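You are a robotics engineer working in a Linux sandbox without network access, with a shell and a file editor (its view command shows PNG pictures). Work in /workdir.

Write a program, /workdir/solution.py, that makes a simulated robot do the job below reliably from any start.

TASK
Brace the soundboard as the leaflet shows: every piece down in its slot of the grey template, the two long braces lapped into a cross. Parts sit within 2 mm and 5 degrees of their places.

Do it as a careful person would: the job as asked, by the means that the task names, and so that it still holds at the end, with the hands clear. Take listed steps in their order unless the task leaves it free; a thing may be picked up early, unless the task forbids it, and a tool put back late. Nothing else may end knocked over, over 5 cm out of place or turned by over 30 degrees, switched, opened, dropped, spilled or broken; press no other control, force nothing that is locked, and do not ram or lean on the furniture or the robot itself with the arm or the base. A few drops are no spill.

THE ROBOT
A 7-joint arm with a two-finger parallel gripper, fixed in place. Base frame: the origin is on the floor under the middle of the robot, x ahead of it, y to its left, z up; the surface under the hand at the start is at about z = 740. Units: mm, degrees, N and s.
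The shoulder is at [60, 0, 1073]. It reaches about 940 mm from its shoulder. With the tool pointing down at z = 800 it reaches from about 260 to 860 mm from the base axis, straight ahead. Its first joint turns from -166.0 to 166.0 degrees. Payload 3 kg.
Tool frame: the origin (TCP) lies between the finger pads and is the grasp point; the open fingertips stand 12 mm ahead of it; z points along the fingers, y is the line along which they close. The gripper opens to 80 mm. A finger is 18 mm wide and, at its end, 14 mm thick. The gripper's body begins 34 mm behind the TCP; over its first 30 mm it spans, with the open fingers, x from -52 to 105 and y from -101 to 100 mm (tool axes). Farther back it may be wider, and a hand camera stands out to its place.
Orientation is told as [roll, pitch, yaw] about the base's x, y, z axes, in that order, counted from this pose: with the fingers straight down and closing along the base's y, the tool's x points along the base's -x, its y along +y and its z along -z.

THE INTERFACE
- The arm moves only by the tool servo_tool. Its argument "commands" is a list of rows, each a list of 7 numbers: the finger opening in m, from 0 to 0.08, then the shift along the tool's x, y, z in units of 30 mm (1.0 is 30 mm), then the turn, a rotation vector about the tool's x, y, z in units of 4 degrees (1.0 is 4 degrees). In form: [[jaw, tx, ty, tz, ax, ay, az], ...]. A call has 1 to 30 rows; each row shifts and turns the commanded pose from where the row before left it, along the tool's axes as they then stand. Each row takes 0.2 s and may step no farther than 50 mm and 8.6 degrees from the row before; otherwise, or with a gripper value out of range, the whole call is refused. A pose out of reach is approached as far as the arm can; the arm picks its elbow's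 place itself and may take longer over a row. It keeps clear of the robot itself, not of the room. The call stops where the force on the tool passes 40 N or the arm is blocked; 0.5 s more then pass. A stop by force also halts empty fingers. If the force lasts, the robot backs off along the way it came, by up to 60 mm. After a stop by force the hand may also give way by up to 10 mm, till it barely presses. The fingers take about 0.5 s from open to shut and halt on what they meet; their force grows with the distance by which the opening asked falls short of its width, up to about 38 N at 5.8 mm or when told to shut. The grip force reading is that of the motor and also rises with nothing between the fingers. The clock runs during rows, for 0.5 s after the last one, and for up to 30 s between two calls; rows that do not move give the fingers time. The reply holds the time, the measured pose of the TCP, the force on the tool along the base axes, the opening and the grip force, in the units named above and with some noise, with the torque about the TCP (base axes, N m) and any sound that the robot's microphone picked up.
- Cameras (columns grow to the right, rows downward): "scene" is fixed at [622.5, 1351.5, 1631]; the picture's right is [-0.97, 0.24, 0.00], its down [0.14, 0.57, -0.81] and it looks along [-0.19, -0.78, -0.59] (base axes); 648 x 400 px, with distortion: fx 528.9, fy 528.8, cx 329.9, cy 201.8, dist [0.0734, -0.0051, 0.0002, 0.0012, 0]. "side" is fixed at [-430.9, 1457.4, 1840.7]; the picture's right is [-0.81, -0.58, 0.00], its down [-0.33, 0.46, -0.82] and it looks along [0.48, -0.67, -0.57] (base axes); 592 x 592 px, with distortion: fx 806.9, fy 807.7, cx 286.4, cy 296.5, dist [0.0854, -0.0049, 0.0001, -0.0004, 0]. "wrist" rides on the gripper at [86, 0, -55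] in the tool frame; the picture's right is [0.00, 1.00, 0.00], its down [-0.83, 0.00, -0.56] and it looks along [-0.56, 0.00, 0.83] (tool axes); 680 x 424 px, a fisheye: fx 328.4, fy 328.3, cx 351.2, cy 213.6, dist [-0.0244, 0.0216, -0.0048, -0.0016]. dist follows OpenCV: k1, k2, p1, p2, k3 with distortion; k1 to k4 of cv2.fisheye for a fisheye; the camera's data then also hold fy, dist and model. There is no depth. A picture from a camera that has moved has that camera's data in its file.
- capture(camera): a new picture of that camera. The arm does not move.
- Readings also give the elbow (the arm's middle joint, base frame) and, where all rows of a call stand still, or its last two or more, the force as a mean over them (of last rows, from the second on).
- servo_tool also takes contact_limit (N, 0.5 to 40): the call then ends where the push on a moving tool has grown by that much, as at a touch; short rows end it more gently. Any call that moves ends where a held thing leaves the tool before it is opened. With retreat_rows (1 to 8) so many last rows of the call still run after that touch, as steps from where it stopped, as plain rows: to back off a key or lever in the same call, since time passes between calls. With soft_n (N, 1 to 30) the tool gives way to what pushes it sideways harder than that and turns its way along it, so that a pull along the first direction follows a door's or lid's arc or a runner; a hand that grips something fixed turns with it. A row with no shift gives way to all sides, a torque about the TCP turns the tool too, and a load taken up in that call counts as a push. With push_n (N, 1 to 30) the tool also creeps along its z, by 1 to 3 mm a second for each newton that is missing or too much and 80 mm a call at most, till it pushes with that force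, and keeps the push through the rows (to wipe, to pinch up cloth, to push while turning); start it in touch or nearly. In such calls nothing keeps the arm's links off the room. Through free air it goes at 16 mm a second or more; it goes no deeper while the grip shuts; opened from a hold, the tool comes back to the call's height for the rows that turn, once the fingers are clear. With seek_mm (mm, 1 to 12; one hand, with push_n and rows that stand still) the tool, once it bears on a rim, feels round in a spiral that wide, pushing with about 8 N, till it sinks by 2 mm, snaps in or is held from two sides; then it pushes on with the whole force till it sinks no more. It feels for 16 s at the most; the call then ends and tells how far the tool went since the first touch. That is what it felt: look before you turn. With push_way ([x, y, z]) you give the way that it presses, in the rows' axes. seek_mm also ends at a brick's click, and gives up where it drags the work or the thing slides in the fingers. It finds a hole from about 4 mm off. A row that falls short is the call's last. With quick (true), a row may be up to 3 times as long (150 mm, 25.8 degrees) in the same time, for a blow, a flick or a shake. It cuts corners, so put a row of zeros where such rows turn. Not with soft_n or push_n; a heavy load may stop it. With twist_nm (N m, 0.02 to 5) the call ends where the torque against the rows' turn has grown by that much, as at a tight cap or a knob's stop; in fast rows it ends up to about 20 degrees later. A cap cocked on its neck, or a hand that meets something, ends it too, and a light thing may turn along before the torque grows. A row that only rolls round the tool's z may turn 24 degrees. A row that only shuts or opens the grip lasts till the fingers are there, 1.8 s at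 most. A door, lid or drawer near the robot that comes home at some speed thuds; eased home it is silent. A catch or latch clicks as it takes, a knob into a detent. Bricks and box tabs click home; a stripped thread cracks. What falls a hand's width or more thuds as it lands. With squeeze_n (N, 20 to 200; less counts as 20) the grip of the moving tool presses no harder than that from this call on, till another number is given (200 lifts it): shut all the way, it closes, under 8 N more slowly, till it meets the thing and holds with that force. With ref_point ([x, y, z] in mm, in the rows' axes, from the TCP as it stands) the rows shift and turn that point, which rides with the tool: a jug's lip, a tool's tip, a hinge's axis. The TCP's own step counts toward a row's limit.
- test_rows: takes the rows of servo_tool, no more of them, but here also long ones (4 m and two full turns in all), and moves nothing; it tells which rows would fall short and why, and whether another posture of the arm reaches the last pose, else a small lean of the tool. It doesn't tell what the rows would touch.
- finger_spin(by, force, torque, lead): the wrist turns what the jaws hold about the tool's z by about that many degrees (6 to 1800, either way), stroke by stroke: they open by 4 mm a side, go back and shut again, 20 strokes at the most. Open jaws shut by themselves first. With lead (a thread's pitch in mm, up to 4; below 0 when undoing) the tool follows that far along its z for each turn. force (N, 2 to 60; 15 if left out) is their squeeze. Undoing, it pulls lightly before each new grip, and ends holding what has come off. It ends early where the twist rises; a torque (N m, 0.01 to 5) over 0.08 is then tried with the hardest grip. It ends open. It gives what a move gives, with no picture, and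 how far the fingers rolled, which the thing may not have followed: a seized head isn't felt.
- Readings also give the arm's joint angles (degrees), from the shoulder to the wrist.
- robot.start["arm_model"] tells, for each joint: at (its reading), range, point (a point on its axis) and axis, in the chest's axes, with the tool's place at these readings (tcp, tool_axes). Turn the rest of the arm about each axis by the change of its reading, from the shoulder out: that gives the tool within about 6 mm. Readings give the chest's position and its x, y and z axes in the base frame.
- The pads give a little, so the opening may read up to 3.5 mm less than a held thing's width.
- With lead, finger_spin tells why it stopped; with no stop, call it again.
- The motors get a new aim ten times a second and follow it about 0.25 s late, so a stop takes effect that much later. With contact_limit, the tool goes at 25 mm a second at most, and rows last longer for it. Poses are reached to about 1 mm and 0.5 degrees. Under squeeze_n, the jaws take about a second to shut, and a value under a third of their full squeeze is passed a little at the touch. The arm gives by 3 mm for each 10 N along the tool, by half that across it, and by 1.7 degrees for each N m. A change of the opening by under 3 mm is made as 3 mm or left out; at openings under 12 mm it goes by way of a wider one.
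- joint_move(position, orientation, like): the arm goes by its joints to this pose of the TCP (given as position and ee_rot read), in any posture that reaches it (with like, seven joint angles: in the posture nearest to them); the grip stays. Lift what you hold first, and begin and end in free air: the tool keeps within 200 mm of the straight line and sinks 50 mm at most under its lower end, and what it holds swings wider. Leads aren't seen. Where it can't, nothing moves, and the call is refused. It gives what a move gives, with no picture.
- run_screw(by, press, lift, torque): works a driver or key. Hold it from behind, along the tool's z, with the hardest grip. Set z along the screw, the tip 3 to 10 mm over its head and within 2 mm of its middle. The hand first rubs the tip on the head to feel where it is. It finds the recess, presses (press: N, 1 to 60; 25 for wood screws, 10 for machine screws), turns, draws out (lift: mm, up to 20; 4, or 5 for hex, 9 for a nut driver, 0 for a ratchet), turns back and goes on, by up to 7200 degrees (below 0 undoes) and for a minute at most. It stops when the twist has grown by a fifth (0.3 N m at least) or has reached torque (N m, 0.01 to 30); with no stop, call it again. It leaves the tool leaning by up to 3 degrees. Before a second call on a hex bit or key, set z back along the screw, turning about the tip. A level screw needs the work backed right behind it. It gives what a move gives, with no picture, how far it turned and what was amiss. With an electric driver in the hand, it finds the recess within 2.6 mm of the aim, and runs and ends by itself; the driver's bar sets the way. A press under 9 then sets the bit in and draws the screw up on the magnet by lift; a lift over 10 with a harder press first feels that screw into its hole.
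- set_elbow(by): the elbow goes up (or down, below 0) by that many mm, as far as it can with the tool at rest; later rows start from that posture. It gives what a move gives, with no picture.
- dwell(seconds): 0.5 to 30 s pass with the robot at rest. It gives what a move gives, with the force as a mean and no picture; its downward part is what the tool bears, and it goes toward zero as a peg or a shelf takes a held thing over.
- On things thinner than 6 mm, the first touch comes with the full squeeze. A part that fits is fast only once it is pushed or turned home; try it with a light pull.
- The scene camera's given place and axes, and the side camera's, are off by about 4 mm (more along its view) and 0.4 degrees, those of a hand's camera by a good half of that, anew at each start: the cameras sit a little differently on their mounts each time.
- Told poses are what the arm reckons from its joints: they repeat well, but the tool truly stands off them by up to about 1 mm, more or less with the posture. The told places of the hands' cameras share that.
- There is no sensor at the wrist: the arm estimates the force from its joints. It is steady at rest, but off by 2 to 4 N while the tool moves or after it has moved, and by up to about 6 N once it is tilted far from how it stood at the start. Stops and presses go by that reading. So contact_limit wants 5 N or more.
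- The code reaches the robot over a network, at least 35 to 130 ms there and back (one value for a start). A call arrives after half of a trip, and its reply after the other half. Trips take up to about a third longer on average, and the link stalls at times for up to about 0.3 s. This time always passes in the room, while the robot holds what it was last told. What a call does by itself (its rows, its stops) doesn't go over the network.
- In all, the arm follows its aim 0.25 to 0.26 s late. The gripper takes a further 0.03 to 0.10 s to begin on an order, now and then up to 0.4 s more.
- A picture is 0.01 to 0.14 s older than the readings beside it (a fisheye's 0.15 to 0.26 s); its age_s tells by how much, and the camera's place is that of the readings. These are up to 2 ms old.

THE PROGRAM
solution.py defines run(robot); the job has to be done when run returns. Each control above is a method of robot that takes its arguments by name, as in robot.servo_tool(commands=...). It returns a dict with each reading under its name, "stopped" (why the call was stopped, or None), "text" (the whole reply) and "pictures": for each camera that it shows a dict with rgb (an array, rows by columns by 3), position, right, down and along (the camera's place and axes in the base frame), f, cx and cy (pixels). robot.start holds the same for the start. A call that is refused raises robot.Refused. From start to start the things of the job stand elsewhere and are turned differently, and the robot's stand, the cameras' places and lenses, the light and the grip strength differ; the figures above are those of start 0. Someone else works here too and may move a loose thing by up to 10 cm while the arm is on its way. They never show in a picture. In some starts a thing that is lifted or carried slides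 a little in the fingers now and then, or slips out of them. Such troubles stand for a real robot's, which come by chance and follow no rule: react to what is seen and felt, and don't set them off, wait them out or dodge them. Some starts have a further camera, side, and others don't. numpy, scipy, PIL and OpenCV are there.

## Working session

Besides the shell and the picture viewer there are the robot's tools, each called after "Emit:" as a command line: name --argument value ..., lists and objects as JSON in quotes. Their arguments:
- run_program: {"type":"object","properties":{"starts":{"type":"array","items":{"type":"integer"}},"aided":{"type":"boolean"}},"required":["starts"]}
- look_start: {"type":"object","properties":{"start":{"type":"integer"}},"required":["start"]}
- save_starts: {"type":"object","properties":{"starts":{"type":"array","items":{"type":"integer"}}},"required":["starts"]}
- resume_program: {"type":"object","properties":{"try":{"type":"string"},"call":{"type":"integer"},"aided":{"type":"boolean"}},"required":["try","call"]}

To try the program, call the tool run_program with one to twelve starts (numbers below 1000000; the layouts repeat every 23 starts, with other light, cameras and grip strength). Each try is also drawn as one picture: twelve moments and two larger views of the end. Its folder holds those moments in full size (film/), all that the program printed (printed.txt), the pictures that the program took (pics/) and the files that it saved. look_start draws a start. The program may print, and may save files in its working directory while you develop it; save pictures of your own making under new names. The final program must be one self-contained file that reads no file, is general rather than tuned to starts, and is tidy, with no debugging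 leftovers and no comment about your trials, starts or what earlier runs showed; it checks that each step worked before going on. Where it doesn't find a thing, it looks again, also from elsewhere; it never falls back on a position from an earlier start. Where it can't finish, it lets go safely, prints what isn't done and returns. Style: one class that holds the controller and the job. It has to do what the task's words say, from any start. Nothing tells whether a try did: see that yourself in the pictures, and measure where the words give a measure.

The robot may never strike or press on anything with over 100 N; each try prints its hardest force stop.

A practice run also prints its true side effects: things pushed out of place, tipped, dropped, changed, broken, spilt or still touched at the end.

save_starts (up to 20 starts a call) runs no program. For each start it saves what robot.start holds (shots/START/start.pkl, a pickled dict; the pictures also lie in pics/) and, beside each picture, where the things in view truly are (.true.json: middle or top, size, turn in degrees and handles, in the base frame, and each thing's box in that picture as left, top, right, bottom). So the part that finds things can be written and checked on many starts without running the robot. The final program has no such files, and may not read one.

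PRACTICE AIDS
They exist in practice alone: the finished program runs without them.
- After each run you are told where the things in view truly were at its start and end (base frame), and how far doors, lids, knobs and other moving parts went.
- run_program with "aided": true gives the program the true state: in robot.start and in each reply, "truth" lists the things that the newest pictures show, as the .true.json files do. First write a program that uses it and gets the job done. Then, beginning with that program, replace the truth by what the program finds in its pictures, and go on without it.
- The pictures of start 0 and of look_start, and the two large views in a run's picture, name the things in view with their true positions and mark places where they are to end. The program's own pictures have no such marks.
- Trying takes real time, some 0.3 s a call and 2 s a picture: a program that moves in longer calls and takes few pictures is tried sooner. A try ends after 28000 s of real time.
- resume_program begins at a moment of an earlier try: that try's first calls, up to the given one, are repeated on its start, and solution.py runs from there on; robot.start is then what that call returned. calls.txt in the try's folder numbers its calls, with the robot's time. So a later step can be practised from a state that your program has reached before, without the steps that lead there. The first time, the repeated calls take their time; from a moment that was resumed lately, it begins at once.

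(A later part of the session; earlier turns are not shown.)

```bash
cd /workdir; ls; wc -l src/*.py; cat dev/build.sh; cat src/a_head.py
```

```text
__pycache__
dev
pics
runs
shots
solution.py
src
start0
view
  330 src/a_head.py
  197 src/b_fit.py
  229 src/c_job.py
  139 src/d_where.py
  303 src/e_work.py
   44 src/z_dev.py
 1242 total
#!/bin/sh
cd /workdir
if [ "$1" = final ]; then cat src/[a-y]_*.py | grep -v '#DEV$' > solution.py; else cat src/[a-z]_*.py $1 > solution.py; fi
python3 -m py_compile solution.py && wc -l solution.py
"""Braces a soundboard: finds the template and the pieces with the hand camera and seats them in the leaflet's order.

Poses are 4x4 matrices in mm, angles are in degrees. The board's frame has its origin on the template's top where
the long braces cross, x toward the neck. A piece's frame lies in the middle of its underside, x along its length.
"""
import itertools
from types import SimpleNamespace

import cv2
import numpy as np
from numpy.lib.stride_tricks import sliding_window_view
from numpy.linalg import inv, norm
from scipy.spatial.transform import Rotation
from scipy.special import ndtr


# ---------------------------------------------------------------- poses and paths

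def shift(x=0.0, y=0.0, z=0.0):
    pose = np.eye(4)
    pose[:3, 3] = x, y, z
    return pose


def turn(x=0.0, y=0.0, z=0.0):
    pose = np.eye(4)
    pose[:3, :3] = Rotation.from_rotvec([x, y, z], degrees=True).as_matrix()
    return pose


def nudge(six):
    return shift(*six[:3]) @ turn(*six[3:])


def rotvec(pose):
    return Rotation.from_matrix(pose[:3, :3]).as_rotvec(degrees=True)


def heading(pose):
    return np.degrees(np.arctan2(pose[1, 0], pose[0, 0]))


def carry(pose, points):
    return np.asarray(points, float) @ pose[:3, :3].T + pose[:3, 3]


def at_height(pose, z):
    return shift(z=z - pose[2, 3]) @ pose


DOWN = np.diag([-1.0, 1.0, -1.0, 1.0])      # the tool with its fingers straight down
SHOULDER = np.array([60.0, 0.0, 1073.0])


def polar(pose):
    """A tool pose as bearing, radius, height, wrist turn and two leans: the terms in which the arm travels."""
    x, y, _ = pose[:3, 3] - SHOULDER
    bearing = np.degrees(np.arctan2(y, x))
    quat = Rotation.from_matrix((pose @ DOWN)[:3, :3]).as_quat()
    yaw = np.degrees(2 * np.arctan2(quat[2], quat[3]))
    roll, pitch, _ = rotvec(turn(z=-yaw) @ pose @ DOWN)
    return np.array([bearing, np.hypot(x, y), pose[2, 3], (yaw - bearing + 135) % 360 - 135, roll, pitch])


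def unpolar(bearing, radius, z, wrist=0.0, roll=0.0, pitch=0.0):
    return shift(*SHOULDER[:2]) @ turn(z=bearing) @ shift(radius, 0, z) @ turn(z=wrist) @ turn(roll, pitch) @ DOWN


def eased(steps):
    """The shares of a way of so many full steps at which to be, starting and ending gently."""
    index = np.arange(1, int(steps) + 4)
    speeds = np.minimum(np.minimum(index, index[::-1]), 3)
    return np.cumsum(speeds) / speeds.sum()


def line(start, end, step):
    way, spin = end[:3, 3] - start[:3, 3], rotvec(inv(start) @ end)
    return [shift(*way * t) @ start @ turn(*spin * t) for t in eased(max(norm(way) / step, norm(spin) / min(step, 6)))]


def arc(stations, step):
    """The poses along a way round the shoulder through stations in polar terms."""
    poses = []
    for a, b in zip(stations, stations[1:]):
        d = b - a
        way = norm([np.radians(d[0]) * max(a[1], b[1]), d[1], d[2]])
        spin = abs(d[0] + d[3]) + norm(d[4:]) + abs(d[3]) * np.radians(max(norm(a[4:]), norm(b[4:])))
        if way + spin > 0.01:
            poses += [unpolar(*(a + d * t)) for t in eased(max(way / step, spin / min(8, step / 4)))]
    return poses


def wrist_centre(pose):
    flange = carry(pose, [0, 0, -207])
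    inward = SHOULDER - flange
    inward -= pose[:3, 2] * (inward @ pose[:3, 2])
    return flange + 88 * inward / norm(inward)


def in_reach(pose):
    _, radius, _, wrist, _, _ = polar(pose)
    return -112 < wrist < 202 and radius > 245 and norm(wrist_centre(pose) - SHOULDER) < 706


def hand_points(jaw):
    """Points on the fingers, the hand and the wrist, in the tool's frame."""
    finger = [(0, 12), (4, 12), (9, 12), (14, 12), (15, -4), (21, -14), (30, -24)]
    fingers = [(x, side * (jaw / 2 + y), z) for side in (1, -1) for x in (-9, -4.5, 0, 4.5, 9) for y, z in finger]
    body = subdivide(flat([(-52, -101), (105, -101), (105, 101), (-52, 101)]), 8)[0]
    wrist = [carry(turn(z=angle), (75, 0, z)) for angle in range(0, 360, 30) for z in (-160, -220, -280)]
    return np.vstack([fingers, body - [0, 0, 34], body / 2 - [0, 0, 34], body[::3] - [0, 0, 110], wrist])


def clearance(pose, points, floor):
    points = carry(pose, points)
    return (points[:, 2] - floor(points)).min()


# ---------------------------------------------------------------- the kit

def prism(near, far):
    """Points along the edges of the prism between two like polygons, with the normals of the faces that meet there."""
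    near, far = np.array(near, float), np.array(far, float)
    axis = (far[0] - near[0]) / norm(far[0] - near[0])
    sides = np.cross(np.roll(near, -1, 0) - near, axis)
    sides *= np.sign((sides * near).sum()) / norm(sides, axis=1)[:, None]
    edges = []
    for i, side in enumerate(sides):
        j = (i + 1) % len(near)
        edges += [(near[i], near[j], side, -axis), (far[i], far[j], side, axis)]
        if sides[j] @ (near[i] - near[j]) < 0:
            edges.append((near[j], far[j], side, sides[j]))
    rows = []
    for a, b, first, second in edges:
        count = int(np.clip(norm(b - a) / 1.5, 3, 20 + norm(b - a) / 8))
        rows += [(a + (b - a) * t, (b - a) / norm(b - a), first, second) for t in (np.arange(count) + 0.5) / count]
    points, along, first, second = np.array(rows).transpose(1, 0, 2)
    return dict(points=points, along=along, first=first, second=second, corners=np.vstack([near, far]))


def kind(name, near, far, tone, holds, tips, twins):
    """holds: places along it where it is best taken; tips: the fingertips' height over its underside then;
    twins: the turns that leave it looking the same."""
    shape = prism(near, far)
    length, width, height = np.ptp(shape['corners'], axis=0)
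    return SimpleNamespace(name=name, length=length, width=width, height=height, tone=tone, holds=holds, tips=tips,
                           twins=twins, **shape)


def bar(name, width, profile, holds, tips, tone='pale'):
    """A bar by its side view; half of that will do where both ends are alike."""
    alike = min(x for x, _ in profile) > 0
    if alike:
        profile = profile + [(-x, z) for x, z in profile[::-1]]
    near, far = ([(x, side * width / 2, z) for x, z in profile] for side in (-1, 1))
    return kind(name, near, far, tone, holds, tips, [np.eye(4), turn(z=180)] if alike else [np.eye(4)])


LAP = 35.0
SCALLOPS = [(15, 16), (-10, 11.5), (-40, 10.5), (-70, 14.5), (-100, 9), (-140, 6), (-140, 0)]
TAPER = [(140, 0), (140, 5.5), (75, 16)]
PLATE_FACE = [(-64, -15), (64, -15), (64, -8), (41, 15), (-41, 15), (-64, -8)]

PLATE = kind('bridge plate', [(*p, 0) for p in PLATE_FACE], [(*p, 4) for p in PLATE_FACE], 'dark', [23, -23], 1.7, [np.eye(4)])
LOW_CROSS = bar('top-notched cross brace', 7, TAPER + [(39, 16), (39, 8), (31, 8), (31, 16)] + SCALLOPS, [64, -68], 7)
HIGH_CROSS = bar('bottom-notched cross brace', 7, TAPER + SCALLOPS + [(31, 0), (31, 8), (39, 8), (39, 0)], [64, -68], 7)
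LONG_TONE = bar('long tone bar', 7, [(80, 0), (80, 5.5), (52, 11.5), (27, 14)], [8, -8], 7)
SHORT_TONE = bar('short tone bar', 7, [(60, 0), (60, 5.5), (39, 11.5), (20, 14)], [0], 7)
FINGER = bar('finger brace', 7, [(21, 0), (21, 7), (15, 10.7), (9, 12)], [0], 6.5)
GRAFT = bar('neck graft', 18, [(50, 0), (50, 8)], [0], 4.0)
THICK = bar('thick cross bar', 11, [(90, 0), (90, 6.5), (70, 14.5), (50, 17)], [15, -15], 10)
TAIL = bar('tail block', 14, [(26, 0), (26, 30)], [0], 16, 'dark')

SLOT_DEPTH, SLOT_PLAY, END_PLAY = 5.0, 0.4, 0.55
BASE_TOP, MAT_TOP, CLAMP_TOP = -8.0, -20.0, 11.0                    # heights over the template's top
BASE = [(-238, -165), (207, -165), (207, 165), (-238, 165)]
CLAMPS = [(31, 110, 90), (180, 101, 48), (-196, 123, 132)]          # place and direction, mirrored on the other side
SOUND_HOLE = 70.0, 39.0
OUTLINE = [184, 186, 187, 184, 166, 134, 109, 99, 100, 106, 121, 143, 166, 188, 207, 217, 219, 217, 215]
LEAFLET = np.array([(x, y, z) for x in (-210, 210) for y, z in ((0, 0), (139, 265), (193, 0))], float)
PLATE_REST = bar('rest', 24, [(44, 0), (44, 11)], [], 0)
STEPS = [(PLATE, -71, 0, -90), (LOW_CROSS, -24.75, -24.75, 45), (HIGH_CROSS, -24.75, 24.75, -45),
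         (LONG_TONE, -125, 5, -76), (SHORT_TONE, -163.1, -5, -76),
         (FINGER, -28.28, 73.54, 45), (FINGER, -56.57, 101.82, 45), (FINGER, -28.28, -73.54, -45),
         (FINGER, -56.57, -101.82, -45), (FINGER, 92, 53, 0), (FINGER, 92, -53, 0),
         (GRAFT, 156.8, 0, 90), (THICK, 127, 0, 90), (TAIL, -200.1, 0, 90)]


def rectangle(length, width):
    return np.array([(-1, -1, 0), (1, -1, 0), (1, 1, 0), (-1, 1, 0)]) * [length / 2, width / 2, 0]


def flat(polygon, z=0.0):
    return np.c_[np.array(polygon, float)[:, :2], np.full(len(polygon), z)]


def slot_rim(piece):
    """The rim of a piece's slot in the piece's frame, counter-clockwise. The plate's has reliefs for the fingers."""
    if piece is not PLATE:
        return flat(rectangle(piece.length + 2 * END_PLAY, piece.width + 2 * SLOT_PLAY), SLOT_DEPTH)
    half = [(12, -29), (12, -15.5), (64.5, -15.5), (64.5, -7.8), (41.2, 15.5), (12, 15.5), (12, 29)]
    return flat(half + [(-x, y) for x, y in half[::-1]], SLOT_DEPTH)


def template_outline(grow=0.0):
    angles = np.radians(np.arange(0, 360, 10))
    radii = np.r_[OUTLINE, OUTLINE[-2:0:-1]] + grow
    return flat(np.c_[radii * np.cos(angles), radii * np.sin(angles)])


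def sound_hole():
    angles = np.radians(np.arange(0, 360, 9))
    return flat(np.c_[SOUND_HOLE[0] + SOUND_HOLE[1] * np.cos(angles), SOUND_HOLE[1] * np.sin(angles)])


def clamp_outlines():
    return [carry(shift(x, side * y) @ turn(z=side * yaw), rectangle(42, 16)) for x, y, yaw in CLAMPS for side in (1, -1)]


def subdivide(polygon, step):
    """Points along a closed polygon and the direction of its side at each."""
    points, along = [], []
    for a, b in zip(polygon, np.roll(polygon, -1, 0)):
        count = max(int(norm(b - a) / step), 1)
        points += [a + (b - a) * t for t in (np.arange(count) + 0.5) / count]
        along += [(b - a) / norm(b - a)] * count
    return np.array(points), np.array(along)


def rests(piece):
    """The ways a piece can lie, as its poses over the middle of its footprint; the upright ones come first."""
    ends = [np.eye(4)] if len(piece.twins) == 2 else [np.eye(4), turn(z=180)]
    sides = [] if piece.width > piece.height else [90] if piece is TAIL else [90, -90]
    return ends + [end @ shift(z=piece.width / 2) @ turn(roll) @ shift(z=-piece.height / 2) for end in ends for roll in sides]


def chunks(piece):
    """The piece as short convex stretches, each a set of points."""
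    points = np.vstack([piece.points, piece.corners])
    ends = np.linspace(-piece.length / 2, piece.length / 2, int(piece.length / 20) + 2)
    return [points[(points[:, 0] > a - 4) & (points[:, 0] < b + 4)] for a, b in zip(ends, ends[1:])]


# ---------------------------------------------------------------- pictures

def as_view(picture):
    pose = np.eye(4)
    pose[:3] = np.c_[picture['right'], picture['down'], picture['along'], picture['position']]
    rgb = cv2.GaussianBlur(picture['rgb'].astype(np.float32), (0, 0), 0.6) + 2
    red, green, blue = np.log(rgb).transpose(2, 0, 1)
    return SimpleNamespace(lens=picture, told=pose, pose=pose, rgb=rgb, light=green, red=red - green, blue=blue - green,
                           clear=np.ones(green.shape, np.uint8))


def project(view, points):
    lens = view.lens
    x, y, z = np.moveaxis((points - view.pose[:3, 3]) @ view.pose[:3, :3], -1, 0)
    k = lens.get('dist', [0.0] * 5)
    if lens.get('model') == 'fisheye':
        radius = np.hypot(x, y) + 1e-9
        angle = np.arctan2(radius, z)
        a2 = angle ** 2
        scale = angle * (1 + a2 * (k[0] + a2 * (k[1] + a2 * (k[2] + a2 * k[3])))) / radius
    else:
        z = np.maximum(z, 0.7 * np.hypot(x, y))
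        r2 = (x * x + y * y) / z ** 2
        scale = (1 + r2 * (k[0] + r2 * k[1])) / z
    return np.stack([lens['cx'] + lens['f'] * x * scale, lens['cy'] + lens.get('fy', lens['f']) * y * scale], -1)


def sample(image, pixels):
    return cv2.remap(image, pixels.astype(np.float32), None, cv2.INTER_LINEAR)


def paint(image, pixels, value):
    cv2.fillPoly(image, [np.round(np.asarray(pixels) * 8).astype(np.int32)], value, shift=3)


def hull(pixels):
    return cv2.convexHull(np.asarray(pixels, np.float32))[:, 0]


def ground(low, high, z, step):
    """A level grid of points: columns run along x, rows along y."""
    x, y = np.meshgrid(np.arange(low[0], high[0], step), np.arange(low[1], high[1], step))
    return np.dstack([x, y, np.full_like(x, z)]).astype(float)


def board_pattern(yaw, step):
    """The board's colours from above as log(red/green) and log(blue/green) over the mat's, and where they are known."""
    size = int(620 / step) | 1
    pattern = np.zeros((size, size, 3), np.float32)

    def fill(polygon, colour):
        paint(pattern, carry(turn(z=yaw), flat(polygon))[:, :2] / step + size // 2, (*colour, 1.0))

    fill(np.array(BASE) * 1.08, (0.0, 0.0))
    fill(BASE, (0.36, -0.08))
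    fill(template_outline(), (0.17, 0.26))
    fill(sound_hole(), (0.36, -0.08))
    for piece, x, y, angle in STEPS:
        fill(carry(shift(x, y) @ turn(z=angle), slot_rim(piece) * [1, 0.7, 1]), (0.3, -0.05))
    return pattern


def spot_board(view, low, high, z, step, yaws):
    """The best match of the board's colours in a picture: its likeness (up to 1) and its pose."""
    grid = ground(low, high, z, step)
    pixels = project(view, grid)
    seen = (sample(view.clear, pixels) > 0).astype(np.float32)
    colours = [np.clip(sample(cv2.blur(c, (3, 3)), pixels), -0.5, 0.5) * seen for c in (view.red, view.blue)]
    best = 0.0, None

    def total(image, weights):
        return cv2.filter2D(image, -1, np.ascontiguousarray(weights), borderType=cv2.BORDER_CONSTANT)

    for yaw in yaws:
        *pattern, known = board_pattern(yaw, step).transpose(2, 0, 1)
        area = total(seen, known) + 1
        shared = seen_spread = pattern_spread = 0
        for colour, wanted in zip(colours, pattern):
            seen_sum, wanted_sum = total(colour, known), total(seen, wanted)
            shared += total(colour, wanted) - seen_sum * wanted_sum / area
            seen_spread += total(colour ** 2, known) - seen_sum ** 2 / area
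            pattern_spread += ((wanted - wanted.sum() / known.sum()) ** 2 * known).sum()
        likeness = shared / np.sqrt((np.maximum(seen_spread, 0) + 1) * pattern_spread)
        cell = np.unravel_index(likeness.argmax(), likeness.shape)
        if likeness[cell] > best[0]:
            best = likeness[cell], shift(*grid[cell]) @ turn(z=yaw)
    return best
```

```bash
cd /workdir; cat src/b_fit.py src/c_job.py
```

```text
def cross_section(view, image, points, along, outward, steps):
    """The image across each of a model's edge points, from inside out: the points' pixels, the way out, the values."""
    pixels = project(view, points)
    tangent = project(view, points + 0.2 * along) - pixels
    tangent /= norm(tangent, axis=1)[:, None] + 1e-9
    normal = tangent[:, ::-1] * [-1, 1]
    normal *= np.sign(((project(view, points + 0.2 * outward) - pixels) * normal).sum(1))[:, None]
    spots = pixels[:, None] + steps[:, None] * normal[:, None]
    return pixels, normal, sum(sample(image, spots + side * tangent[:, None]) for side in (-0.6, 0.6)) / 2


def strongest(response, reach):
    """For rows sampled each half pixel from -reach to reach: the offset and height of the best peak near the middle."""
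    steps, rows = np.linspace(-reach, reach, response.shape[1])[1:-1], np.arange(len(response))
    before, middle, after = response[:, :-2], response[:, 1:-1], response[:, 2:]
    peaks = np.where((middle >= before) & (middle > after), middle, 0)
    best = (np.minimum(peaks, 1) * np.exp(-(steps / reach) ** 2 / 2)).argmax(1)
    before, middle, after = before[rows, best], middle[rows, best], after[rows, best]
    return steps[best] + np.clip(0.25 * (before - after) / (before - 2 * middle + after - 1e-9), -0.5, 0.5), peaks[rows, best]


def beside(image, pixels, normal, offset, distances):
    return sample(image, pixels[:, None] + np.add.outer(offset, distances)[..., None] * normal[:, None]).T


def edges_at(view, pixels, normal, offset, good):
    visible = beside(view.clear, pixels, normal, 0 * offset, [-2, 2]).all(0)
    found = good & visible & beside(view.clear, pixels, normal, offset, [-2, 2]).all(0)
    return SimpleNamespace(view=view, visible=visible, found=found, offset=offset, normal=normal[found],
                           pixels=(pixels + offset[:, None] * normal)[found])


def find_edges(view, image, points, along, outward, reach):
    """Looks across a piece's edges for the place where the image drops from 1 inside to 0 outside."""
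    pixels, normal, values = cross_section(view, image, points, along, outward, np.arange(-reach - 2.5, reach + 2.6, 0.5))
    taps = np.arange(-2.5, 2.6, 0.5)
    offset, drop = strongest(sliding_window_view(values, len(taps), axis=1) @ (-taps * np.exp(-taps ** 2 / 2)), reach)
    inside, outside = beside(view.light, pixels, normal, offset, [-1.5, 1.5])
    offset -= 0.6 * np.clip(inside - outside, -1.5, 1.5)        # blur lets the brighter side's colour reach farther
    return edges_at(view, pixels, normal, offset, drop > 0.4)


def misfit(view, points, edges):
    return ((project(view, points[edges.found]) - edges.pixels) * edges.normal).sum(1)


def settle(errors, guess, spread, tolerance):
    """One robust least-squares step for parameters that are expected within spread of zero."""
    base = errors(guess)
    if len(base) < 4:
        return guess
    slopes = np.array([(errors(guess + 0.01 * unit) - base) / 0.01 for unit in np.eye(len(guess))]).T
    prior = 1 / np.square(spread)
    step = np.zeros(len(guess))
    for _ in range(6):
        weighted = slopes.T / (1 + ((base + slopes @ step) / tolerance) ** 2) ** 2
        step = -np.linalg.solve(weighted @ slopes + np.diag(prior), weighted @ base + prior * guess)
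    return guess + step


def contour(piece, pose, view, floor):
    """The piece's edge points that bound it in this view, with their directions and the way out."""
    sight = carry(inv(pose), view.pose[:3, 3]) - piece.points
    first, second = (sight * piece.first).sum(1), (sight * piece.second).sum(1)
    slant = norm(np.cross(sight, piece.along), axis=1) / norm(sight, axis=1)
    keep = (first * second < 0) & (slant > 0.35) & (carry(pose, piece.points)[:, 2] > floor)
    axes = pose[:3, :3].T
    return piece.points[keep], piece.along[keep] @ axes, (piece.first + piece.second)[keep] @ axes


def trace(piece, pose, views, reach, floor):
    for view in views:
        points, along, outward = contour(piece, pose, view, floor)
        if len(points):
            yield points, find_edges(view, getattr(view, piece.tone), carry(pose, points), along, outward, reach)


def fit_piece(piece, pose, views, spread, reaches=(10, 6, 3, 2), floor=0.0):
    """Moves a piece's pose onto its outlines in the views; spread is the play along and about its level axes."""
    frame = shift(*carry(pose, [0, 0, piece.height / 2])) @ turn(z=heading(pose))
    local = inv(frame) @ pose
    change = np.zeros(6)
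    for reach in reaches:
        traced = list(trace(piece, frame @ nudge(change) @ local, views, reach, floor))

        def errors(six):
            moved = frame @ nudge(six) @ local
            return np.concatenate([[]] + [misfit(edges.view, carry(moved, points), edges) for points, edges in traced])

        change = settle(errors, change, spread, 0.5 * reach)
    return frame @ nudge(change) @ local


def agreement(piece, pose, views, floor=0.0):
    """How much of the piece's outline the views bear out, from 0 to 1. Its ends and its notch count extra."""
    places, hits, total = [[]], [[]], 0
    for points, edges in trace(piece, pose, views, 3, floor):
        total += len(points)
        places.append(points[edges.visible, 0])
        hits.append((edges.found * np.exp(-(edges.offset / 1.5) ** 2))[edges.visible])
    x, hits = np.concatenate(places), np.concatenate(hits)
    if len(hits) < 8:
        return 0.0
    parts = [x < 0.5 - piece.length / 2, x > piece.length / 2 - 0.5, abs(x - 35) < 3.5]
    score = 0.55 * hits.mean() + sum(0.15 * hits[part if part.any() else slice(None)].mean() for part in parts)
    return score * min(1.0, 0.3 + 2 * len(hits) / total)


def slot_edges(slots):
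    """Points along the rims of these slots, their directions and the way out of the slot."""
    rims = [carry(shift(x, y, -SLOT_DEPTH) @ turn(z=yaw), slot_rim(piece)) for piece, x, y, yaw in (STEPS[i] for i in slots)]
    points, along = (np.vstack(part) for part in zip(*[subdivide(rim, 1.5) for rim in rims]))
    keep = np.hypot(points[:, 0], points[:, 1]) > 8
    return points[keep], along[keep], np.cross(along[keep], [0, 0, 1])


def trace_slots(view, board, slots, reach):
    """Finds the slots' rims as the passage from the floor, over the dark wall where that shows, to the template."""
    points, along, outward = slot_edges(slots)
    world, axes = carry(board, points), board[:3, :3].T
    taps = np.arange(-3, 3.1, 0.5)
    pixels, normal, values = cross_section(view, view.rgb, world, along @ axes, outward @ axes,
                                           np.arange(-reach - 3, reach + 3.1, 0.5))
    wall = np.maximum(((pixels - project(view, world - [0, 0, SLOT_DEPTH])) * normal).sum(1), 0)
    floor = ndtr(-(taps + wall[:, None]) / 1.05)
    top = ndtr(taps / 1.05) + 0.3 * (ndtr(-taps / 1.05) - floor)
    basis = np.linalg.qr(np.dstack([top, floor + 1e-6]))[0]
    windows = sliding_window_view(values.astype(float), len(taps), axis=1)
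    left = (windows ** 2).sum((2, 3)) - ((windows @ basis[:, None]) ** 2).sum((2, 3))
    contrast = windows.var(3).sum(2) * len(taps)
    grey_outside = beside(view.wood, pixels, normal, np.zeros(len(points)), np.arange(-reach, reach + 0.1, 0.5) + 3).T < 0.35
    offset, match = strongest((1 - (left + 100) / (contrast + 1)) * grey_outside, reach)
    return points, edges_at(view, pixels, normal, offset, match > 0.8)


def hull_of(points):
    return flat(hull(points[:, :2]), points[:, 2].max())


def shows(view, point):
    u, v = project(view, point)
    return 0 < u < view.clear.shape[1] and 0 < v < view.clear.shape[0]


def outlines(piece, pose, view):
    return [hull(project(view, carry(pose, chunk))) for chunk in chunks(piece)]


def masked(view, shapes, margin=2):
    """A copy of the view in which these polygons of pixels are left out."""
    hidden = np.zeros_like(view.clear)
    for shape in shapes:
        paint(hidden, shape, 1)
    hidden = cv2.dilate(hidden, np.ones((2 * margin + 1,) * 2, np.uint8))
    return SimpleNamespace(**{**vars(view), 'clear': view.clear & (1 - hidden)})


def seen_from_above(views, name, grid):
    """One layer for each view: its map of that name on a grid of points, NaN where it shows nothing."""
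    layers = []
    for view in views:
        pixels = project(view, grid)
        known = (sample(view.clear, pixels) > 0) & (norm(grid - view.pose[:3, 3], axis=2) < 620)
        layers.append(np.where(known, sample(getattr(view, name), pixels), np.nan))
    return np.array(layers)


def streaks(evidence, grid):
    """The blobs of a map, joined across unknown cells, each as its middle, its direction and its length."""
    solid = (evidence > 0.55).astype(np.uint8)
    solid = cv2.morphologyEx(solid, cv2.MORPH_OPEN, np.ones((2, 2), np.uint8), anchor=(0, 0)) & solid
    bridges = cv2.dilate(solid, np.ones((13, 13), np.uint8)) & np.isnan(evidence)
    _, labels, boxes, _ = cv2.connectedComponentsWithStats(solid | bridges)
    for label, (x, y, width, height, _) in list(enumerate(boxes))[1:]:
        box = np.s_[y:y + height, x:x + width]
        points = grid[box][(labels[box] == label) & (solid[box] > 0), :2]
        if 20 < len(points) < 4000:
            middle = points.mean(0)
            way = np.linalg.svd(points - middle, full_matrices=False)[2][0]
            along = (points - middle) @ way
            yield middle + way * (along.max() + along.min()) / 2, way, np.ptp(along) + 2


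def fit_slots(view, board, slots, spread, reaches):
    """The board's pose as this one view has it, turned about the first of the slots, and the share of rim found."""
    pivot = board @ shift(*STEPS[slots[0]][1:3])
    local, change = inv(pivot) @ board, np.zeros(6)
    for reach in reaches:
        points, edges = trace_slots(view, pivot @ nudge(change) @ local, slots, reach)

        def errors(six):
            return misfit(view, carry(pivot @ nudge(six) @ local, points), edges)

        change = settle(errors, change, spread, 0.4 * reach)
    return pivot @ nudge(change) @ local, (abs(errors(change)) < 1).sum() / (edges.visible.sum() + 5)


# ---------------------------------------------------------------- the job

class Job:
    """The controller and the job. A step that goes wrong raises RuntimeError; it is then tried afresh."""

    def __init__(self, robot):
        self.robot = robot
        self.jaw = 80.0
        self.table = 740.0
        self.mount = np.eye(4)          # how the hand camera truly sits, against how it is told to
        self.board = self.leaflet = self.colours = self.bare = self.bench = None
        self.loose, self.clutter, self.seated = [], [], {}
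        self.held = self.grip = None    # the thing in the fingers and its pose in the tool's frame
        self.read(robot.start)
        self.resync()

    # ------------------------------------------------------------ moving

    def read(self, reply):
        self.at = shift(*reply['position']) @ DOWN
        self.at[:3, :3] = Rotation.from_euler('xyz', reply['ee_rot'], degrees=True).as_matrix() @ DOWN[:3, :3]
        self.width = reply['grip_width']

    def resync(self):
        self.aim = self.at.copy()
        self.certainty = np.zeros((6, 6))

    def learn(self):
        """Rows add up on a commanded pose that is never told; readings in free air refine our copy of it."""
        effect = np.eye(6)
        effect[:3, 3:] = np.radians(np.cross(np.eye(3), self.aim[:3, 3])).T
        error = np.r_[self.at[:3, 3] - self.aim[:3, 3], rotvec(self.at @ inv(self.aim))]
        weighted = effect.T / np.square([0.3, 0.3, 0.3, 0.2, 0.2, 0.2])
        self.certainty = self.certainty + weighted @ effect
        self.aim = nudge(np.linalg.solve(self.certainty, weighted @ error)) @ self.aim

    def send(self, poses, **options):
        """Runs the tool through these poses. Tells why it was stopped, if it was."""
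        for first in range(0, len(poses), 30):
            part = poses[first:first + 30]
            steps = [inv(a) @ b for a, b in zip([self.aim] + part, part)]
            rows = [[self.jaw / 1000, *(s[:3, 3] / 30).tolist(), *(rotvec(s) / 4).tolist()] for s in steps]
            reply = self.robot.servo_tool(commands=rows, **options)
            self.read(reply)
            if reply['stopped']:
                self.resync()
                if self.held and self.width < 3:
                    raise RuntimeError(f'the {self.held.piece.name} slipped out of the fingers')
                return reply['stopped']
            self.aim = part[-1]
        return None

    def move(self, poses, **options):
        """A move through free air that ends at rest."""
        stopped = self.send(poses + poses[-1:] * 2, **options)
        if stopped:
            raise RuntimeError(stopped)
        self.learn()

    def trim(self, goal, point, slack):
        """The arm makes small moves only roughly: aims anew until a point of the tool is within slack of its goal."""
        for count in range(16):
            error = carry(inv(goal) @ self.at, point) - point
            if (abs(error) < np.multiply(slack, 1 + count / 12)).all():
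                break
            wander = 0.7 * np.multiply(slack, np.sin(count * np.array([2.1, 1.3, 2.9])))
            self.send([self.aim @ shift(*(wander - 0.8 * error))] * 3)
        note('   trim', count, error, rotvec(inv(goal) @ self.at))  #DEV

    def set_jaw(self, opening):
        self.jaw = float(np.clip(opening, 0, 80))
        self.send([self.aim] * 3)

    def body(self):
        points = hand_points(max(self.jaw, self.width))
        return np.vstack([points, carry(self.grip, self.held.piece.points)]) if self.held else points

    def travel(self, goal):
        """Goes up as far as needed, round the shoulder, nearer to it where the leaflet is in the way, and down."""
        floor, body = self.terrain(self.things(), 9), self.body()
        start, end = polar(self.aim), polar(goal)
        routes = []
        for limit in sorted({min(r, max(start[1], end[1])) for r in (900, 700, 640, 580, 520, 440, 360)}):
            stations = np.array([start, start, end, end])
            stations[1:3, 1] = np.minimum(stations[1:3, 1], limit)
            poses = [self.aim] + arc(stations, 22)
            cruise = max(pose[2, 3] - clearance(pose, body, floor) for pose in poses) + (13 if self.held else 18)
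            stations[:, 2] = np.maximum(stations[:, 2], cruise)
            overboard = self.held is not None and any(self.overboard(pose @ self.grip) for pose in poses)
            cost = cruise + 0.3 * len(poses) + 150 * overboard
            routes.append((cost, [start, *stations, end]))
        self.move(arc(min(routes, key=lambda route: route[0])[1], 24 if self.held else 44) + [goal])

    def vantage(self, point, yaws, height):
        """A clear pose within reach that looks at a point, with the hand turned to one of these headings."""
        floor, body = self.terrain(self.things(), 4), hand_points(80)
        bearing, _, _, wrist, _, _ = polar(shift(*point) @ turn(z=heading(self.aim @ DOWN)) @ DOWN)
        for lean, extra in sorted(itertools.product((0, 10, 20, 30, 40, -15), (0, 25, 50, 90)), key=lambda o: abs(o[0]) + o[1] / 3):
            poses = [shift(*point) @ turn(z=bearing) @ turn(y=-lean) @ turn(z=yaw - bearing) @ shift(z=height + extra) @ DOWN
                     for yaw in yaws]
            poses = [pose for pose in poses if in_reach(pose) and clearance(pose, body, floor) > 10]
            if poses:
                return min(poses, key=lambda pose: abs(polar(pose)[3] - wrist))
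        return None

    # ------------------------------------------------------------ looking

    def look(self, pose=None):
        if pose is not None:
            self.travel(pose)
        view = as_view(self.robot.capture(camera='wrist')['pictures']['wrist'])
        view.tool, view.width = self.at, self.width
        return self.develop(view)

    def develop(self, view):
        """Works out what in a picture is wood, pale or dark, and what the fingers hide."""
        view.pose = view.told @ self.mount
        rows, columns = np.indices(view.light.shape)
        gap = view.width / 2 - 0.3
        (_, top), (left, _), (right, _) = project(view, carry(view.tool, [(10, 0, 13), (-9, -gap, 12), (-9, gap, 12)]))
        between = (columns > left) & (columns < right)
        in_lens = np.hypot(columns - view.lens['cx'], rows - view.lens['cy']) < 325
        view.clear = (((rows < top - 8) | between) & in_lens).astype(np.uint8)
        if self.colours is not None:
            mat, grey, spruce, oak = self.colours
            colour = np.dstack([view.red, view.blue, view.light])
            woody = np.array([grey[1] - mat[1], mat[0] - grey[0], 0])
            glare = np.clip((np.exp(view.light) - 200) / 70, 0, 1)
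            view.wood = ((colour - grey) @ woody / ((spruce - grey) @ woody) + glare).astype(np.float32)
            view.mat = (norm((colour - mat)[..., :2], axis=2) / norm((grey - mat)[:2]) < 0.5).astype(np.float32)
            view.dark = np.clip((colour - grey) @ [4.5, 2.7, 0], -0.4, 1.5).astype(np.float32)
            oaken = cv2.GaussianBlur((colour - spruce) @ [1, 0, 0.04] / ((oak - spruce) @ [1, 0, 0.04]), (0, 0), 1.0)
            on_oak = np.zeros_like(view.wood)
            for polygon, value in [(flat(BASE, BASE_TOP), 1), (flat(BASE, MAT_TOP), 1), (template_outline(5), 0), (sound_hole(), 1)]:
                paint(on_oak, project(view, carry(self.board, subdivide(polygon, 10)[0])), value)
            view.pale = (view.wood * (1 - on_oak * np.clip(oaken, 0, 1))).astype(np.float32)
        return view

    def learn_colours(self, view):
        plate = carry(shift(*STEPS[0][1:3], -SLOT_DEPTH) @ turn(z=STEPS[0][3]), ground((-35, -6), (35, 7), 0, 2))
        patches = [subdivide(flat(BASE, MAT_TOP) * [1.1, 1.13, 1], 3)[0], subdivide(template_outline(-10), 3)[0],
                   plate.reshape(-1, 3), subdivide(flat(BASE, BASE_TOP) * [0.97, 0.96, 1], 3)[0]]
        colour = np.dstack([view.red, view.blue, view.light])
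        self.colours = []
        for patch in patches:
            pixels = project(view, carry(self.board, patch))[None]
            self.colours.append(np.median(sample(colour, pixels)[sample(view.clear, pixels) > 0], axis=0))

    def fit_board(self, views, spread, reaches):
        """Fits the template, and with it the camera's mount, to the slots in these views. Gives the share of rim found."""
        board, mount, change = self.board, self.mount, np.zeros(10)
        for reach in reaches:
            traced = [trace_slots(view, self.board, self.empty_slots(), reach) for view in views]

            def errors(x):
                self.board, self.mount = board @ shift(*x[:3]) @ turn(z=x[3]), mount @ nudge(x[4:])
                for view in views:
                    view.pose = view.told @ self.mount
                return np.concatenate([misfit(edges.view, carry(self.board, points), edges) for points, edges in traced])

            change = settle(errors, change, spread, 0.4 * reach)
            left = errors(change)
        return (abs(left) < 1).sum() / (sum(edges.visible.sum() for _, edges in traced) + 5)

    def find_board(self):
        """Spots the board in the pictures at hand, or else looks round for it, and then looks at it from above."""
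        pictures = self.robot.start['pictures']
        views = [as_view(pictures[name]) for name in ('scene', 'side') if name in pictures] + [self.look()]
        z = self.table - MAT_TOP
        for bearing in (0, 50, 100, -50, -100, 0):
            likeness, board = max((spot_board(view, (-600, -1000), (1000, 1000), z, 8, range(0, 360, 8)) for view in views),
                                  key=lambda match: match[0])
            if likeness > 0.4:
                towards, radius = polar(board @ DOWN)[:2]
                view, middle = self.look(unpolar(towards, radius - 45, z + 250)), board[:2, 3]
                yaws = [heading(board) + half + d for half in (0, 180) for d in range(-8, 9, 2)]
                likeness, self.board = spot_board(view, middle - 330, middle + 330, z, 2.5, yaws)
                if likeness > 0.55:
                    self.learn_colours(view)
                    if self.fit_board([self.develop(view)], [9, 9, 9, 3] + [1e-3] * 6, (5, 4, 3, 2)) > 0.4:
                        return view
                self.board = self.colours = None
            views = [self.look(unpolar(bearing, 380, self.table + 320))]
        raise RuntimeError('the template was not found')

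    def survey(self, offset=0.0):
        middle = polar(self.board @ DOWN)[0] + offset
        stations = [(b, 316) for b in (-54, -18, 18, 54)] + [(b, 600) for b in (56, 28, 0, -28, -56)]
        return [self.look(unpolar(middle + bearing, radius, self.table + 320)) for bearing, radius in stations]

    def feel_template(self):
        """Touches a bare spot of the template with the shut fingers and gives its height."""
        self.jaw = 0.0
        over = self.vantage(carry(self.board, (-32, 0, 0)), [heading(self.board) + 90, heading(self.board) - 90], 40)
        self.travel(over)
        self.move(line(over, shift(z=-14) @ over, 8))
        touched = self.send(line(self.aim, shift(z=-50) @ over, 0.8), contact_limit=6)
        self.send([shift(z=-1.5) @ self.aim] * 3)
        height = self.at[2, 3] - 12
        note('   probe', height, REC.log[-1][2]['force'])  #DEV
        self.move(line(self.aim, over, 8))
        self.jaw = 80.0
        if not touched:
            raise RuntimeError('the template was not felt where it was seen')
        return height

    def get_bearings(self):
        """Finds the board, the leaflet and the pieces, and measures on the way how the camera sits."""
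        views = [self.find_board()]
        views += self.survey()
        self.table = self.board[2, 3] + MAT_TOP
        self.find_leaflet(views)
        spots = [(-40, 0, 0), (-70, 0, 90), (-10, 0, 180), (10, 10, 270)]
        poses = [self.board @ shift(x, y, 95) @ turn(z=yaw) @ DOWN for x, y, yaw in spots]
        close = [self.look(pose) for pose in sorted(filter(in_reach, poses), key=lambda pose: polar(pose)[3])]
        spread = [9, 9, 9, 3, 3, 3, 3, 0.5, 0.5, 0.5]
        self.fit_board(views[:1] + close, spread, (12, 10, 8, 6, 4))
        if self.fit_board(views + close, spread, (4, 3, 2, 2)) < 0.4:
            raise RuntimeError('the slots were not made out')
        rise = shift(z=self.feel_template() - self.board[2, 3])
        self.board, self.mount = rise @ self.board, inv(close[0].told) @ rise @ close[0].pose
        self.table = self.board[2, 3] + MAT_TOP
        views = [self.develop(view) for view in views]
        self.find_leaflet(views)
        self.find_bench(views)
        self.find_pieces(views, self.board[:3, 3], 720)
```

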